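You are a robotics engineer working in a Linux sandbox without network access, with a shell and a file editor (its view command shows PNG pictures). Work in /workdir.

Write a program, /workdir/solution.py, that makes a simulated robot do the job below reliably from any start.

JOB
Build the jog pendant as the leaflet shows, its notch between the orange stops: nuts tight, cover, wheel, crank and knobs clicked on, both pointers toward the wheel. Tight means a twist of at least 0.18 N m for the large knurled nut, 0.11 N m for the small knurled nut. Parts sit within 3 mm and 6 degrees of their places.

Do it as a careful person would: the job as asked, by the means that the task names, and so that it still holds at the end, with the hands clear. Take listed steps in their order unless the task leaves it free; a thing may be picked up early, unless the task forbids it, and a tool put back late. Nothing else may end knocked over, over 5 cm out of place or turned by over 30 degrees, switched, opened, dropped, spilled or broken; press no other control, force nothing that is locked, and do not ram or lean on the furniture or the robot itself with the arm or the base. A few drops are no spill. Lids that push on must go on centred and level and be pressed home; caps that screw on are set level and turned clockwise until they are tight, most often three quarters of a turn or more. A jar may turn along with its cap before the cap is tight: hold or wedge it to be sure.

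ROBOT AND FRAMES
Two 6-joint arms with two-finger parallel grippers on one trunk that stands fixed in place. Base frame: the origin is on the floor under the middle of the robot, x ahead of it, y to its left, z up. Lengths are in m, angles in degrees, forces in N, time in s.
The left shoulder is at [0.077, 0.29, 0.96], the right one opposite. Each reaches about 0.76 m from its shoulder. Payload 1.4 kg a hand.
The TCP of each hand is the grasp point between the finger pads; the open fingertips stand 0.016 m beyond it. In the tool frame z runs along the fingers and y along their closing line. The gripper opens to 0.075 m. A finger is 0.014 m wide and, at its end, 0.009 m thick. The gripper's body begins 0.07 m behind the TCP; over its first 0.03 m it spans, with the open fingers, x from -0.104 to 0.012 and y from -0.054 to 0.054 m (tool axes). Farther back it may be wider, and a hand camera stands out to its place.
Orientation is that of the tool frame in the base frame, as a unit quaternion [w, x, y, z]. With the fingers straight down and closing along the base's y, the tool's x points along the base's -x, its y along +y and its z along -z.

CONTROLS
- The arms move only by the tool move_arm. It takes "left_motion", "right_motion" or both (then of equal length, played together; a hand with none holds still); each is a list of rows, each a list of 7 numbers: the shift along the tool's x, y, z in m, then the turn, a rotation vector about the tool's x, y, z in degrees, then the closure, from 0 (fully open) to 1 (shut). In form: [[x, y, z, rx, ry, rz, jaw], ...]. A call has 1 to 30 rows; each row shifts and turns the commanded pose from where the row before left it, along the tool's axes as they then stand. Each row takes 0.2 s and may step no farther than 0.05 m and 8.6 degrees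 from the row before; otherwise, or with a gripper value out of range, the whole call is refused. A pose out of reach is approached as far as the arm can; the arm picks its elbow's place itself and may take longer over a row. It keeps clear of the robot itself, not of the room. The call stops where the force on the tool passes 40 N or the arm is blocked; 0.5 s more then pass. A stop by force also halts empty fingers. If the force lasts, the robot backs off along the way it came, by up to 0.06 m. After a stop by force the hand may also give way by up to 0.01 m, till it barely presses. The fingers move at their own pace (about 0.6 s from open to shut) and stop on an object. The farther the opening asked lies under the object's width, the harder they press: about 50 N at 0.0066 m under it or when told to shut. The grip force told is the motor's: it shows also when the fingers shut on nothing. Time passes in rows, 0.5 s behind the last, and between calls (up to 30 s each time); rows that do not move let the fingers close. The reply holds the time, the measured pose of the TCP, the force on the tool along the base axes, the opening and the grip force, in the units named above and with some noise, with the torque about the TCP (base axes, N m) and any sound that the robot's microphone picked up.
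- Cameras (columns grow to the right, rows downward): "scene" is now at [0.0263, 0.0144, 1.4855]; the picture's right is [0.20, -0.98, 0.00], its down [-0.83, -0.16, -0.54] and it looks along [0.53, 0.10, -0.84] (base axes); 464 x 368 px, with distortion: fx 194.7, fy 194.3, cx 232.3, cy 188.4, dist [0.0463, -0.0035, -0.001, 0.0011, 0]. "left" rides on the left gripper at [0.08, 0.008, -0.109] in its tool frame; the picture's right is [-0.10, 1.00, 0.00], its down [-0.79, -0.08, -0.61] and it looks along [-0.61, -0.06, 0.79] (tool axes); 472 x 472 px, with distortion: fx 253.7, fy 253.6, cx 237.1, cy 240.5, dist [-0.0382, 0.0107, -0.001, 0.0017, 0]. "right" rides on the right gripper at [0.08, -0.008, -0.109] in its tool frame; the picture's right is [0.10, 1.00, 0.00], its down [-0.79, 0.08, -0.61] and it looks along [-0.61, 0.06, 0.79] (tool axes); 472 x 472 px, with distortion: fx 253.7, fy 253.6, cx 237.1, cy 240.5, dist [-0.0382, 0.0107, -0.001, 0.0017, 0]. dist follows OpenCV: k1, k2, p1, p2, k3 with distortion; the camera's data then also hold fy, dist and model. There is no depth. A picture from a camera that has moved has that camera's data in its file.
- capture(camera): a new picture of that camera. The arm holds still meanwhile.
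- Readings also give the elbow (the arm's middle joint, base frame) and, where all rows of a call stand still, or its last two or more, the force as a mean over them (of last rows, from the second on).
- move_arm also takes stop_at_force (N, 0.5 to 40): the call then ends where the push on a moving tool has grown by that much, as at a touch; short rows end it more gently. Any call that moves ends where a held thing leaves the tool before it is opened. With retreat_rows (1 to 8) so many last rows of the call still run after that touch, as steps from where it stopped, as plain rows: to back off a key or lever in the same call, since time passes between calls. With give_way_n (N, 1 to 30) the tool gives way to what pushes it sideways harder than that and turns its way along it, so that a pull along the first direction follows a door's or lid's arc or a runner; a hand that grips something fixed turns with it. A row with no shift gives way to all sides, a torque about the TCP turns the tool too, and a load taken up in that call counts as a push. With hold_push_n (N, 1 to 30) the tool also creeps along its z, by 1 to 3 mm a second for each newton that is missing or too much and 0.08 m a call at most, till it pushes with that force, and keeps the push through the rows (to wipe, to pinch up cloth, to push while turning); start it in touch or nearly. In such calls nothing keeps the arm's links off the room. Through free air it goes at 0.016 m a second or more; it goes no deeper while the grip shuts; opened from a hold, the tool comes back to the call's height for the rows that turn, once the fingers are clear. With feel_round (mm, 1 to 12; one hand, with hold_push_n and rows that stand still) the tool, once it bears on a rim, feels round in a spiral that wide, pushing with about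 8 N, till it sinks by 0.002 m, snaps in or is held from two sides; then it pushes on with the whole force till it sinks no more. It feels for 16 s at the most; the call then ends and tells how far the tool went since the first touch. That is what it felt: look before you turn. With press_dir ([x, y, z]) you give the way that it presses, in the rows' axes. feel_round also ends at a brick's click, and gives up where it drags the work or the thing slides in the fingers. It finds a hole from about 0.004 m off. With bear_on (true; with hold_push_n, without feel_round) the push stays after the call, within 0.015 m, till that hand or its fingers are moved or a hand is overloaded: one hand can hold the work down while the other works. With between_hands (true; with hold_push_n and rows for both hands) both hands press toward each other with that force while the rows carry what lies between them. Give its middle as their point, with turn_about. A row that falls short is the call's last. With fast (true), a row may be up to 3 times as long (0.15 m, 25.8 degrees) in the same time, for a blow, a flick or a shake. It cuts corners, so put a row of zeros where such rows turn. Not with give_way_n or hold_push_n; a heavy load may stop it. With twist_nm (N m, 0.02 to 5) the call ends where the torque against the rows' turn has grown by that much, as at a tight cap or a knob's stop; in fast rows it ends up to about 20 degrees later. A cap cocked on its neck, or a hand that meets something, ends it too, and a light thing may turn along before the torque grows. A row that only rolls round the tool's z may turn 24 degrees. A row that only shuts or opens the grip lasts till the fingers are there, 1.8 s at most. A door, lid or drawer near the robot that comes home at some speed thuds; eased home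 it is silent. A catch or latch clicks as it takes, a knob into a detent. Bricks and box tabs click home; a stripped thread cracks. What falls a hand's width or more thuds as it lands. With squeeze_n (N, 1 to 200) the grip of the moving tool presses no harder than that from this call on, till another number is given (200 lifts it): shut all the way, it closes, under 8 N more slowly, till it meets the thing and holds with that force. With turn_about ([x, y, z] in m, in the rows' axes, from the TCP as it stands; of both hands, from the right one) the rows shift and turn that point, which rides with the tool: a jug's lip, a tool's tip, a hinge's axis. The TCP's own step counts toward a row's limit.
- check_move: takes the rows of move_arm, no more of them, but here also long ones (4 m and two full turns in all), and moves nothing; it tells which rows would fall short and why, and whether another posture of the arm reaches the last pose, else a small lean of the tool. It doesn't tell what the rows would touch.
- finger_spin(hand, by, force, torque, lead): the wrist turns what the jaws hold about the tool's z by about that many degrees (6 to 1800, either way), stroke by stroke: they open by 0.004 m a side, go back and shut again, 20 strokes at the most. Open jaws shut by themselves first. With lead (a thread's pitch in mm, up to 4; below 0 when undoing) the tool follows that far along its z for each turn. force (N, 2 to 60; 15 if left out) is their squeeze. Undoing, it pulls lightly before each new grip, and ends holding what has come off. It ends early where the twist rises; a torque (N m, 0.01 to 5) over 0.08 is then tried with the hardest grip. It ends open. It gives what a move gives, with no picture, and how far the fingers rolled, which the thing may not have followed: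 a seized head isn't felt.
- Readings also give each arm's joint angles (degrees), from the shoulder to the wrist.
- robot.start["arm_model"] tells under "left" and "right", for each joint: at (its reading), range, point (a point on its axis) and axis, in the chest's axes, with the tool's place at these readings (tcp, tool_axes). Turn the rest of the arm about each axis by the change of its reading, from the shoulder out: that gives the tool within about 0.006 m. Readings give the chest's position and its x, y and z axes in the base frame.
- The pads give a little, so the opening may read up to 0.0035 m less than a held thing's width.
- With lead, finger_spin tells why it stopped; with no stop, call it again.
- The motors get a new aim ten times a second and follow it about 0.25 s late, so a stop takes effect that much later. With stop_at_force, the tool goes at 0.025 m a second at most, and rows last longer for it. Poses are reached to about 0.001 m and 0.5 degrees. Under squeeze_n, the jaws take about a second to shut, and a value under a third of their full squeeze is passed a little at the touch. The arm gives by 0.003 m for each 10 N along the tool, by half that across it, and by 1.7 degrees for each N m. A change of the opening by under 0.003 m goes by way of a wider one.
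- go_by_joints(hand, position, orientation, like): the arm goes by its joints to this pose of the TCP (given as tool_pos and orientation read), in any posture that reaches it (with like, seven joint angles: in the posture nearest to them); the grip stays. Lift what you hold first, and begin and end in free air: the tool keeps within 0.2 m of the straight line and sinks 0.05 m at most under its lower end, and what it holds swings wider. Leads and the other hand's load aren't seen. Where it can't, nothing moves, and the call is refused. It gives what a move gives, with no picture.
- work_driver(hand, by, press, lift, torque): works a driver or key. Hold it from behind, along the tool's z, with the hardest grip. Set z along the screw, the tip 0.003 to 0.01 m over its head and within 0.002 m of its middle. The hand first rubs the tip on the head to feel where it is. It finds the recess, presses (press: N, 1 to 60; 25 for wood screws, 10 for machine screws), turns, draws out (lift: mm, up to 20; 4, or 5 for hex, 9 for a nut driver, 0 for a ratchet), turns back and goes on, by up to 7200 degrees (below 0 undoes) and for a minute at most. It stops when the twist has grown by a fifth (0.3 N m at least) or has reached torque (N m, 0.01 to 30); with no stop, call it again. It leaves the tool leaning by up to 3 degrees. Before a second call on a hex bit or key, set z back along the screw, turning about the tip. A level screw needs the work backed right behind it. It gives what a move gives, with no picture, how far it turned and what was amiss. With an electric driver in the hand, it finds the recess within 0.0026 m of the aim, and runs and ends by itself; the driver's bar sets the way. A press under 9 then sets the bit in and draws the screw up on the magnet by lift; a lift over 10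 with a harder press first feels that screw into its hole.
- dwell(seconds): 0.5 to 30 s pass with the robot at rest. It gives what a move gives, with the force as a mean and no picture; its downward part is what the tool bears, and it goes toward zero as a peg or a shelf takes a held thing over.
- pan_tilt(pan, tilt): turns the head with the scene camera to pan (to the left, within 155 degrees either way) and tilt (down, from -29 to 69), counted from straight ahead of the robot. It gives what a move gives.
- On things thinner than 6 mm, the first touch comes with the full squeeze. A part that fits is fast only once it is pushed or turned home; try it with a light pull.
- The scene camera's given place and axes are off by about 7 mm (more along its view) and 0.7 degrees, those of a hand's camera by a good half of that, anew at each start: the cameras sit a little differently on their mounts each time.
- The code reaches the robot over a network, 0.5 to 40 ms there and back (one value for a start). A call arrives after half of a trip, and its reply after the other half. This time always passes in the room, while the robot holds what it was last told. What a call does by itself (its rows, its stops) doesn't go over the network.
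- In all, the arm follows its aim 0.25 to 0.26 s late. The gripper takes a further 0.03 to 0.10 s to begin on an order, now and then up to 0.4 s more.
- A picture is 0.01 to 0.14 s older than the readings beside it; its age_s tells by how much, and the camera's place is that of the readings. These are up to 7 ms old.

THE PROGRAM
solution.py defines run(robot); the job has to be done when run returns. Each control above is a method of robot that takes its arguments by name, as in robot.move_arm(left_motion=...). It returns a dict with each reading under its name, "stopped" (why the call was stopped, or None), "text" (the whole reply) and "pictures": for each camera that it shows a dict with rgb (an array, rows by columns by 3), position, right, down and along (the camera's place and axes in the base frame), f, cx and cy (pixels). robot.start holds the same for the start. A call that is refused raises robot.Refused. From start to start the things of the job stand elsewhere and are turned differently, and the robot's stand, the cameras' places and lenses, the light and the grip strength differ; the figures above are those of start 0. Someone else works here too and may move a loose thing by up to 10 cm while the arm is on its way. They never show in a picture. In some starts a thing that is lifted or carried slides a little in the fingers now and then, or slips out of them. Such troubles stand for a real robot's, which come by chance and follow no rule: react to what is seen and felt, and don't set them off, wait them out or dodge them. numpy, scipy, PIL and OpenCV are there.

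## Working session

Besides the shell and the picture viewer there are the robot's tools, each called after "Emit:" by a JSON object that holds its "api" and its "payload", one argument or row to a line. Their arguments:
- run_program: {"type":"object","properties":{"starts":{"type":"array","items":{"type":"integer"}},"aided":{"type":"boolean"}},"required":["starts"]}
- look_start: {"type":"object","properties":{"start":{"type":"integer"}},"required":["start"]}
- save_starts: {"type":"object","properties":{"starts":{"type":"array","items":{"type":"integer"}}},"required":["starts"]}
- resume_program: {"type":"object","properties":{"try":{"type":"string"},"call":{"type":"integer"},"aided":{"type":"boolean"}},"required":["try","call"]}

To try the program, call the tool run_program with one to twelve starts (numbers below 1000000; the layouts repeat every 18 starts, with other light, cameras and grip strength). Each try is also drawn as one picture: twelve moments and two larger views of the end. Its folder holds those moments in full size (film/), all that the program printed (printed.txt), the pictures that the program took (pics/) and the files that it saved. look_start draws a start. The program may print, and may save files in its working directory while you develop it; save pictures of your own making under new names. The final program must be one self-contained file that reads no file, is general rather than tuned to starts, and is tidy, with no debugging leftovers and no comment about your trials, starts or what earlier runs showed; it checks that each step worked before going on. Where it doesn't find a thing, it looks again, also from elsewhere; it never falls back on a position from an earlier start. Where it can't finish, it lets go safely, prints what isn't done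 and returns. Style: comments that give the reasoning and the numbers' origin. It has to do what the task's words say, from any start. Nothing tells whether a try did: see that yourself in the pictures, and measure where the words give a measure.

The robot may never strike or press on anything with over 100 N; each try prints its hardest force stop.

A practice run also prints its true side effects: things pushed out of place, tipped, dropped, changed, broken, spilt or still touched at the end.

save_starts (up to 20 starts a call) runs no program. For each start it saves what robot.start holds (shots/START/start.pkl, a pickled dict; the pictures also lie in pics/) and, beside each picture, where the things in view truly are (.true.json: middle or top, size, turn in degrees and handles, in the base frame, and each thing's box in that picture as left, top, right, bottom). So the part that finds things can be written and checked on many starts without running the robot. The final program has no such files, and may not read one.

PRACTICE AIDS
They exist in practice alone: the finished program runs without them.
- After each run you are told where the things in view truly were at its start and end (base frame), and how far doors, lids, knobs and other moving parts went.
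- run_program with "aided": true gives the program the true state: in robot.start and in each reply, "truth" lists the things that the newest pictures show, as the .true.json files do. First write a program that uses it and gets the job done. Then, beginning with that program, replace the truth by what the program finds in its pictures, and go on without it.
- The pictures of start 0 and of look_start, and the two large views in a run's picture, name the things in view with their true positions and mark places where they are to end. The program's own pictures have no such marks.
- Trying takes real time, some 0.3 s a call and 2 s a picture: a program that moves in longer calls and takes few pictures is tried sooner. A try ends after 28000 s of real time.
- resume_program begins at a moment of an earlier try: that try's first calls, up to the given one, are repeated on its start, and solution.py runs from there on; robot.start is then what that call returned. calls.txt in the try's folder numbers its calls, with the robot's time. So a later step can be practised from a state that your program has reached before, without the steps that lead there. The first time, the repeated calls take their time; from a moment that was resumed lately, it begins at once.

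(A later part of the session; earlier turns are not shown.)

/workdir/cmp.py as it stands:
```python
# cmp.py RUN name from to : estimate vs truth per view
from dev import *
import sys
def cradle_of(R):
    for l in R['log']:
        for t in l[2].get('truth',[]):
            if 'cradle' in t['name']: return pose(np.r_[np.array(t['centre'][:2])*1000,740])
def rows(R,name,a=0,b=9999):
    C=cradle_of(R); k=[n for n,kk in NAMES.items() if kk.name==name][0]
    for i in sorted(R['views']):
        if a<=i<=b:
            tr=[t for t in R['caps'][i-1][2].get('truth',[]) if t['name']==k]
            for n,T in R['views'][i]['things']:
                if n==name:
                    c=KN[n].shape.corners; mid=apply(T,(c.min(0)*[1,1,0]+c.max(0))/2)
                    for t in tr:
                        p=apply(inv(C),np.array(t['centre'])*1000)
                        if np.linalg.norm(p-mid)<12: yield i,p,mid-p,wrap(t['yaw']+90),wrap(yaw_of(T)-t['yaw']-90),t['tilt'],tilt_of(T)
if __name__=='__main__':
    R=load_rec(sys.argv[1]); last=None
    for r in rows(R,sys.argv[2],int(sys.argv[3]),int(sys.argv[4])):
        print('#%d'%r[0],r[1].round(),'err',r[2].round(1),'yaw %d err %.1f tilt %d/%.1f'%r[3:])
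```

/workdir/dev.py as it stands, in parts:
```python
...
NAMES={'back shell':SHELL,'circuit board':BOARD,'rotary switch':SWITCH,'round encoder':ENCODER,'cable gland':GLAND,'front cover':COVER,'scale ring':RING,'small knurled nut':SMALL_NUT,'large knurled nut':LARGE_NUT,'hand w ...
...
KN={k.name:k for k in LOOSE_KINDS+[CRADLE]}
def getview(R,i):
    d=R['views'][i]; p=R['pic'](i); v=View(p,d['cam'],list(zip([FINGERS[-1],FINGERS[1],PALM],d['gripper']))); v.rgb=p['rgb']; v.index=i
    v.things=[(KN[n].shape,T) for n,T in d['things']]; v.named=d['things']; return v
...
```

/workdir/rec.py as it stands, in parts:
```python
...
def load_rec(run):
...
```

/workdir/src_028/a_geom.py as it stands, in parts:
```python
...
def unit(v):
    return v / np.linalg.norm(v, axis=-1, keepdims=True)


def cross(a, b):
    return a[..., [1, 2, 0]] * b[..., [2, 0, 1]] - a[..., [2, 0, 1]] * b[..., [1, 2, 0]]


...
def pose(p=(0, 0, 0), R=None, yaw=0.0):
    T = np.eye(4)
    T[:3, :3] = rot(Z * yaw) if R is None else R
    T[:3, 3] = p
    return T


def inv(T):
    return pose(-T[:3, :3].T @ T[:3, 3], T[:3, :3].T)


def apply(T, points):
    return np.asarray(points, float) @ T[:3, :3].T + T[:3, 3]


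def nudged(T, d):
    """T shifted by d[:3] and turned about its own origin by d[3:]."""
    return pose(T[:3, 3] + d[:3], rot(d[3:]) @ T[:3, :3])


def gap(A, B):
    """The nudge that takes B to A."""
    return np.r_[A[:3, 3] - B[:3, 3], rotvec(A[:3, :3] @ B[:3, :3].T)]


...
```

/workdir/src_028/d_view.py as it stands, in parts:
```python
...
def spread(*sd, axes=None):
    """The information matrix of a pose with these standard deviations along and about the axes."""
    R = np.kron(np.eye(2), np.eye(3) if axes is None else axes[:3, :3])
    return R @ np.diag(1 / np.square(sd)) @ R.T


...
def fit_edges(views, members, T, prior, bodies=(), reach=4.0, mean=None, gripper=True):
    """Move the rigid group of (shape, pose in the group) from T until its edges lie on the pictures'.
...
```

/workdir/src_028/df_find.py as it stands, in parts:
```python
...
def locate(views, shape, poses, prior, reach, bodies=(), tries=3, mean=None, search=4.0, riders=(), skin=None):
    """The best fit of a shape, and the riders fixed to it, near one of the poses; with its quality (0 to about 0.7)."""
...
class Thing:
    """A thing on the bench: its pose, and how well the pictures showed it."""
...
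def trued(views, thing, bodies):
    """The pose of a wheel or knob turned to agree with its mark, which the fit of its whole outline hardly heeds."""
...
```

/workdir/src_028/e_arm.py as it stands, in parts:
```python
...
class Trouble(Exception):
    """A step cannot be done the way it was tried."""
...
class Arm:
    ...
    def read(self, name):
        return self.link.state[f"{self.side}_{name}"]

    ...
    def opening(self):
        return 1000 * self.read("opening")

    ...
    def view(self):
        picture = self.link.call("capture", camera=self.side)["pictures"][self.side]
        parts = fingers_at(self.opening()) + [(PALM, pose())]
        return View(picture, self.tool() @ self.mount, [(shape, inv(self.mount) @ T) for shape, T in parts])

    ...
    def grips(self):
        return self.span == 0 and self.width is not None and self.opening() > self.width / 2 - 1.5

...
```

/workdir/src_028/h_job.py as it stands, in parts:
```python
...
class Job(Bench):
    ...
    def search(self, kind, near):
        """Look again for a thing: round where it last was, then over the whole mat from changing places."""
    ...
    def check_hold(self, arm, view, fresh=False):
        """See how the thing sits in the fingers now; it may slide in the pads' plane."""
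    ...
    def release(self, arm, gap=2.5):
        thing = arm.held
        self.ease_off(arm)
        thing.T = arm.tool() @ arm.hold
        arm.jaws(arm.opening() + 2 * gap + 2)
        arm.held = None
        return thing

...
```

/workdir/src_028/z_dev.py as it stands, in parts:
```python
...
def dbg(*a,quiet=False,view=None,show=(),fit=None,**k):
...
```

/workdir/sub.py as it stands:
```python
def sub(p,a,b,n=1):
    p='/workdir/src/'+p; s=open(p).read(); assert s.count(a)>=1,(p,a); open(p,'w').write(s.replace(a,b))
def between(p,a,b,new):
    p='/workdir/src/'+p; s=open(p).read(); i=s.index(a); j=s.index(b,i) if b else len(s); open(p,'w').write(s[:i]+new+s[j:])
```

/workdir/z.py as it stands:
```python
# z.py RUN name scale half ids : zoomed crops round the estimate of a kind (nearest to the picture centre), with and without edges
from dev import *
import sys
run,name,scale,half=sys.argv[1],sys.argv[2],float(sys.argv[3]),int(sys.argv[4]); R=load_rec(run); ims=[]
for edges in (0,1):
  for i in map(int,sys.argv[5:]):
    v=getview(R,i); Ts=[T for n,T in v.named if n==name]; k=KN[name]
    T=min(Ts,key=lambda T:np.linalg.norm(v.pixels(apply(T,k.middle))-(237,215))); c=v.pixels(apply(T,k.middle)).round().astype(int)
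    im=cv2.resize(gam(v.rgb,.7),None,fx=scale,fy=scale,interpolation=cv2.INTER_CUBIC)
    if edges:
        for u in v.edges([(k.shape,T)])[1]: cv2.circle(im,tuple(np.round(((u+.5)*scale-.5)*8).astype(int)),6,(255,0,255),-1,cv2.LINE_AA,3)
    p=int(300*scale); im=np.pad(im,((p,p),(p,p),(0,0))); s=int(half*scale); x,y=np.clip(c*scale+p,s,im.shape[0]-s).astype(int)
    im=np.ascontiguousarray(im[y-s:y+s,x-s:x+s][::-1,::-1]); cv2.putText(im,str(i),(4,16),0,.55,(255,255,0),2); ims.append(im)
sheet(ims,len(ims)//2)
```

```bash
cd /workdir; cat > e8.py <<'E'
from sub import *
between('src/h_job.py','    def check_hold(self, arm, view, fresh=False):','    def release(self, arm, gap=2.5):','''    def check_hold(self, arm, view, slide=4 * Z, fresh=False):
        """See how the thing sits in the fingers now, and tell how well the picture shows it there.

        It can only move in the pads' plane, in which the camera lies too. A picture tells a move across its sight
        well and one along it badly, so the move is taken to lie along the slide that is likeliest.
        """
        thing, tool = arm.held, view.cam @ inv(arm.mount)
        if not arm.grips():
            raise Trouble(f"the {thing.kind.name} has slipped out of the fingers")
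        closing, large = tool[:3, 1], thing.kind.radius > 40
        across = unit(cross(closing, thing.middle - view.eye))
        way = unit(0.5 * across + (slide - closing * (slide @ closing)) * (slide @ across))
        prior = spread(3, 0.35, 1.5 if large else 0.15, *((1.5, 2, 3) if fresh else (0.7, 4, 0.7)),
                       axes=np.column_stack([way, closing, cross(way, closing)]))
        bodies = self.bodies(thing)
        starts = [nudged(thing.T, np.r_[way * far, closing * tip])
                  for far in np.arange(-10.5, 11, 1.5) for tip in ((-6, -3, 0, 3, 6) if large else (0,))]
        fit = locate([view], thing.kind.shape, starts, prior, 0.8, bodies, mean=thing.T, search=3)
        # The first sights are against the plain mat. Later ones are against clutter, and must be clearly better.
        stay = fit_edges([view], [(thing.kind.shape, pose())], thing.T, 1e4 * prior, bodies, 3).support
        moved = np.linalg.norm(gap(fit.T, thing.T)[:3])
        dbg("hold", fit.support, stay, gap(inv(tool) @ fit.T, arm.hold), "open", arm.opening(), view=view)
        if fit.support > max(0.36, stay + 0.01 * moved + (-0.02 if fresh or large else 0.05)):
            thing.T, stay = fit.T, fit.support
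        thing.T = trued([view], thing, bodies)
        arm.hold = inv(tool) @ thing.T
        return stay

''')
E
python3 e8.py; cat > q17.py <<'E'
# offline replay of check_hold vs truth: q17.py pattern
from cmp import *
import re,types,time
class A: pass
tot=[]; t0=time.time(); cnt=0
for d in sorted(glob.glob('/workdir/runs/'+sys.argv[1])):
    run=d.split('/')[-1]; R=load_rec(run); C=cradle_of(R); L=open(d+'/log.txt').read().split('\n'); seqs=[]
    for k,l in enumerate(L):
        if re.search(r's grip ',l): seqs.append([int(l.split()[0])])
        m=re.search(r's hold .* #(\d+)',l)
        if m: seqs[-1].append((int(m.group(1)),any('look l' in x or 'look r' in x for x in L[k-2:k]) and 'off=[0.0 ' not in L[k-2] and 'off=[-0.0 ' not in L[k-2]))
    for call,*seq in seqs:
        if len(seq)<3: continue
        arm=A(); arm.grips=lambda:True; arm.opening=lambda:0; rows=[]
        side='left' if 'left_motion' in R['log'][call][1] else 'right'; prev=[r for n,k,r in R['log'][call-2:call] if n=='move_arm']
        delta=(np.array(R['log'][call][2][side+'_tool_pos'])-prev[-1][side+'_tool_pos'])*1000 if prev else np.zeros(3)
        for n,(i,anch) in enumerate(seq[:14]):
            v=getview(R,i); arm.mount=inv(v.gripper[2][1]); tool=v.cam@inv(arm.mount); tip=apply(tool,Z*10)
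            j=min([j for j in range(len(v.named)) if KN[v.named[j][0]].grips],key=lambda j:np.linalg.norm(apply(v.named[j][1],KN[v.named[j][0]].middle)-tip)) if n==0 else \
              min([j for j in range(len(v.named)) if v.named[j][0]==kind.name],key=lambda j:np.linalg.norm(v.named[j][1][:3,3]-tip))
            if n==0: kind=KN[v.named[j][0]]; arm.hold=inv(tool)@v.named[j][1]
            arm.held=Thing(kind,tool@arm.hold); job=A(); job.bodies=lambda *a:v.things[:j]+v.things[j+1:]
            s=Job.check_hold(job,arm,v,*((delta,True) if n==0 else (2*Z,True) if n==1 else ())); cnt+=1
            tr=[apply(inv(C),np.array(t['centre'])*1000) for t in R['caps'][i-1][2].get('truth',[]) if NAMES.get(t['name']) is kind]
            c=kind.shape.corners; mid=(c.min(0)*[1,1,0]+c.max(0))/2
            if tr and anch and n>=2 and n+1<len(seq):
                p=min(tr,key=lambda p:np.linalg.norm(p-tip)); V2=R['views'][seq[n+1][0]]; tool2=V2['cam']@V2['gripper'][2]
                old=min([apply(tool@inv(tool2)@T,mid) for nn,T in V2['things'] if nn==kind.name],key=lambda e:np.linalg.norm(e-p))
                rows.append((np.linalg.norm(old-p),np.linalg.norm(apply(arm.held.T,mid)-p),s))
            elif n==0: s0=s
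        if rows:
            rows=np.array(rows); tot.append((*rows[:,:2].mean(0),)); 
            if rows[:,:2].max()>2.3 or rows[:,2].min()<0.42 or s0<0.45: print(run[4:],kind.name,'#',seq[0][0],'old %.1f/%.1f new %.1f/%.1f'%(rows[:,0].mean(),rows[:,0].max(),rows[:,1].mean(),rows[:,1].max()),'support %.2f'%s0,rows[:,2].min().round(2),rows[:,2].mean().round(2),flush=True)
tot=np.array(tot); print(len(tot),tot.mean(0),np.median(tot,0),(time.time()-t0)/cnt)
E
(python3 q17.py '028_start[024]' > q17a.txt &  python3 q17.py '028_start[91]*' > q17b.txt; wait); cat q17a.txt q17b.txt
```

```text
Traceback (most recent call last):
  File "/workdir/e8.py", line 2, in <module>
    between('src/h_job.py','    def check_hold(self, arm, view, fresh=False):','    def release(self, arm, gap=2.5):','''    def check_hold(self, arm, view, slide=4 * Z, fresh=False):
    ~~~~~~~^^^^^^^^^^^^^^^^^^^^^^^^^^^^^^^^^^^^^^^^^^^^^^^^^^^^^^^^^^^^^^^^^^^^^^^^^^^^^^^^^^^^^^^^^^^^^^^^^^^^^^^^^^^^^^^^^^^^^^^^^^^^^^^^^^^^^^^^^^^^^^^^^^^^^^^^^^^^^^^^^^^^^^^^^^^^
  File "/workdir/sub.py", line 4, in between
    p='/workdir/src/'+p; s=open(p).read(); i=s.index(a); j=s.index(b,i) if b else len(s); open(p,'w').write(s[:i]+new+s[j:])
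                           ~~~~^^^
FileNotFoundError: [Errno 2] No such file or directory: '/workdir/src/src/h_job.py'
Traceback (most recent call last):
  File "/workdir/q17.py", line 23, in <module>
    s=Job.check_hold(job,arm,v,*((delta,True) if n==0 else (2*Z,True) if n==1 else ())); cnt+=1
TypeError: Job.check_hold() takes from 3 to 4 positional arguments but 5 were given
Traceback (most recent call last):
  File "/workdir/q17.py", line 23, in <module>
    s=Job.check_hold(job,arm,v,*((delta,True) if n==0 else (2*Z,True) if n==1 else ())); cnt+=1
TypeError: Job.check_hold() takes from 3 to 4 positional arguments but 5 were given
```

```bash
cd /workdir; cat sub.py; sed -i "s#'src/h_job.py'#'h_job.py'#" e8.py; python3 e8.py; export OMP_NUM_THREADS=1; (python3 q17.py '028_start[024]' > q17a.txt &  python3 q17.py '028_start[91]*' > q17b.txt; wait); cat q17a.txt q17b.txt
```

```text
def sub(p,a,b,n=1):
    p='/workdir/src/'+p; s=open(p).read(); assert s.count(a)>=1,(p,a); open(p,'w').write(s.replace(a,b))
def between(p,a,b,new):
    p='/workdir/src/'+p; s=open(p).read(); i=s.index(a); j=s.index(b,i) if b else len(s); open(p,'w').write(s[:i]+new+s[j:])
start0 encoder # 159 old 2.5/2.9 new 0.5/0.8 support 0.60 0.59 0.62
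start2 rotary switch # 107 old 5.6/6.0 new 2.2/2.8 support 0.56 0.44 0.46
start2 rotary switch # 136 old 1.0/1.5 new 0.8/1.2 support 0.50 0.42 0.49
start2 cable gland # 187 old 1.2/1.6 new 1.0/1.4 support 0.41 0.38 0.4
start2 front cover # 419 old 1.0/3.4 new 1.0/3.3 support 0.63 0.64 0.65
start2 front cover # 514 old 5.2/11.9 new 5.2/11.9 support 0.65 0.67 0.68
start2 front cover # 611 old 2.0/5.8 new 2.0/5.8 support 0.61 0.66 0.68
start2 front cover # 727 old 1.3/4.1 new 1.4/4.1 support 0.63 0.62 0.65
start2 front cover # 962 old 1.1/2.5 new 1.1/2.5 support 0.63 0.6 0.63
start4 circuit board # 76 old 1.7/2.6 new 1.6/2.6 support 0.65 0.67 0.68
start4 rotary switch # 99 old 3.0/3.3 new 1.4/1.8 support 0.56 0.54 0.56
start4 cable gland # 175 old 0.9/1.2 new 0.8/1.0 support 0.62 0.32 0.38
start4 scale ring # 236 old 1.7/2.1 new 3.2/3.6 support 0.53 0.55 0.6
start4 small nut # 347 old 0.6/0.9 new 2.1/2.4 support 0.45 0.58 0.6
31 [1.43 1.26] [1.01 0.99] 0.36001158871062816
start10 rotary switch # 136 old 0.7/0.8 new 0.9/1.1 support 0.50 0.4 0.45
start10 encoder # 183 old 1.7/1.8 new 1.9/2.4 support 0.56 0.49 0.55
start10 cable gland # 202 old 1.5/2.6 new 0.7/1.2 support 0.33 0.37 0.42
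start10 cable gland # 253 old 0.6/0.9 new 0.9/1.2 support 0.39 0.36 0.38
start10 cable gland # 272 old 1.0/1.5 new 1.2/1.7 support 0.44 0.41 0.43
start10 scale ring # 331 old 1.3/2.5 new 2.9/4.2 support 0.49 0.47 0.49
start10 small nut # 413 old 2.9/3.8 new 1.6/3.3 support 0.40 0.09 0.4
start10 small nut # 452 old 1.4/1.8 new 1.5/1.9 support 0.43 0.39 0.42
start10 small nut # 537 old 0.7/1.1 new 0.7/0.9 support 0.44 0.39 0.43
start10 small nut # 620 old 0.6/1.0 new 0.6/1.0 support 0.45 0.41 0.45
start10 small nut # 792 old 1.0/1.4 new 1.1/2.4 support 0.50 0.48 0.52
start10 small nut # 810 old 2.5/2.9 new 1.3/1.7 support 0.49 0.37 0.39
start11 cable gland # 209 old 0.7/0.9 new 0.7/1.0 support 0.45 0.42 0.44
start11 front cover # 238 old 1.6/3.1 new 1.5/3.1 support 0.63 0.62 0.64
start11 knob # 489 old 3.0/3.3 new 2.3/2.6 support 0.62 0.62 0.63
start11 knob # 521 old 2.5/2.9 new 3.0/3.4 support 0.66 0.61 0.62
start11 crank # 546 old 3.0/3.8 new 3.8/4.3 support 0.53 0.42 0.49
start9 cable gland # 164 old 0.9/3.1 new 1.3/1.7 support 0.47 0.45 0.48
start9 front cover # 200 old 1.4/2.6 new 1.4/2.6 support 0.65 0.59 0.66
start9 scale ring # 225 old 1.0/1.6 new 1.8/2.5 support 0.53 0.58 0.6
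start9 small nut # 252 old 6.3/6.7 new 0.7/1.1 support 0.57 0.59 0.61
42 [1.35 1.18] [1.02 0.9 ] 0.25990248548573464
```

```bash
cd /workdir; for r in 028_start4 028_start10 028_start9; do grep -A14 "errand ring" runs/$r/log.txt >/dev/null; awk '/errand ring/{f=1} f&&/down |grip |hold /{print; n++} n>4{exit}' runs/$r/log.txt | cut -c1-120; done; awk '/errand far nut/{k++} k==3&&/down |grip |hold /{print; n++} n>4{exit}' runs/028_start4/log.txt | cut -c1-120;  python3 z.py 028_start4 "scale ring" 2.2 80 235 236 237 238
```

```text
 596  830s down [-0.6 -0.5 0.8 0.3 -0.2 -0.1] tips -1.53 -0.10
 597  832s grip 51.70 54.80
 598  832s hold 0.53 0.00 [-2.5 -0.0 0.8 -0.1 0.5 0.0] open 51.70 #236
 600  833s hold 0.58 0.00 [0.3 -0.1 0.2 -0.0 -1.1 0.0] open 51.70 #237
 606  845s hold 0.59 0.58 [0.1 -0.1 0.1 -0.3 0.1 0.1] open 51.70 #238
 907 1323s down [-0.0 0.4 -0.2 -0.0 -0.2 -0.0] tips 2.31 0.60
 908 1326s grip 52.80 54.80
 909 1326s hold 0.49 0.00 [0.4 0.3 -0.2 -0.5 -0.2 -0.0] open 52.80 #331
 911 1328s hold 0.48 0.00 [1.6 -0.4 -0.3 0.2 -0.9 0.0] open 52.80 #332
 917 1338s hold 0.53 0.53 [-0.2 0.1 -0.1 -0.2 -0.9 -0.0] open 52.60 #333
 561  797s down [0.5 -0.0 -0.7 0.7 -0.3 -0.1] tips 1.79 2.60
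 562  800s grip 51.80 54.80
 563  800s hold 0.53 0.00 [0.2 -0.2 0.1 0.3 -0.1 0.0] open 51.80 #225
 565  801s hold 0.56 0.00 [1.1 0.4 -0.1 0.8 0.2 0.0] open 51.80 #226
 571  814s hold 0.64 0.60 [0.4 -0.2 -0.2 0.1 2.8 0.0] open 51.80 #227
 946 1347s down [-0.1 -0.7 0.3 -0.2 0.4 0.2] tips -3.45 3.10
 947 1348s grip 21.50 22.30
 948 1348s hold 0.43 0.00 [0.7 -0.7 -0.9 0.8 1.0 -0.3] open 21.50 #347
 950 1350s hold 0.57 0.00 [0.5 0.4 -0.3 0.0 0.3 -0.0] open 21.50 #348
 954 1359s hold 0.61 0.59 [-0.1 0.1 -0.1 0.0 -1.9 -0.0] open 21.50 #349
```

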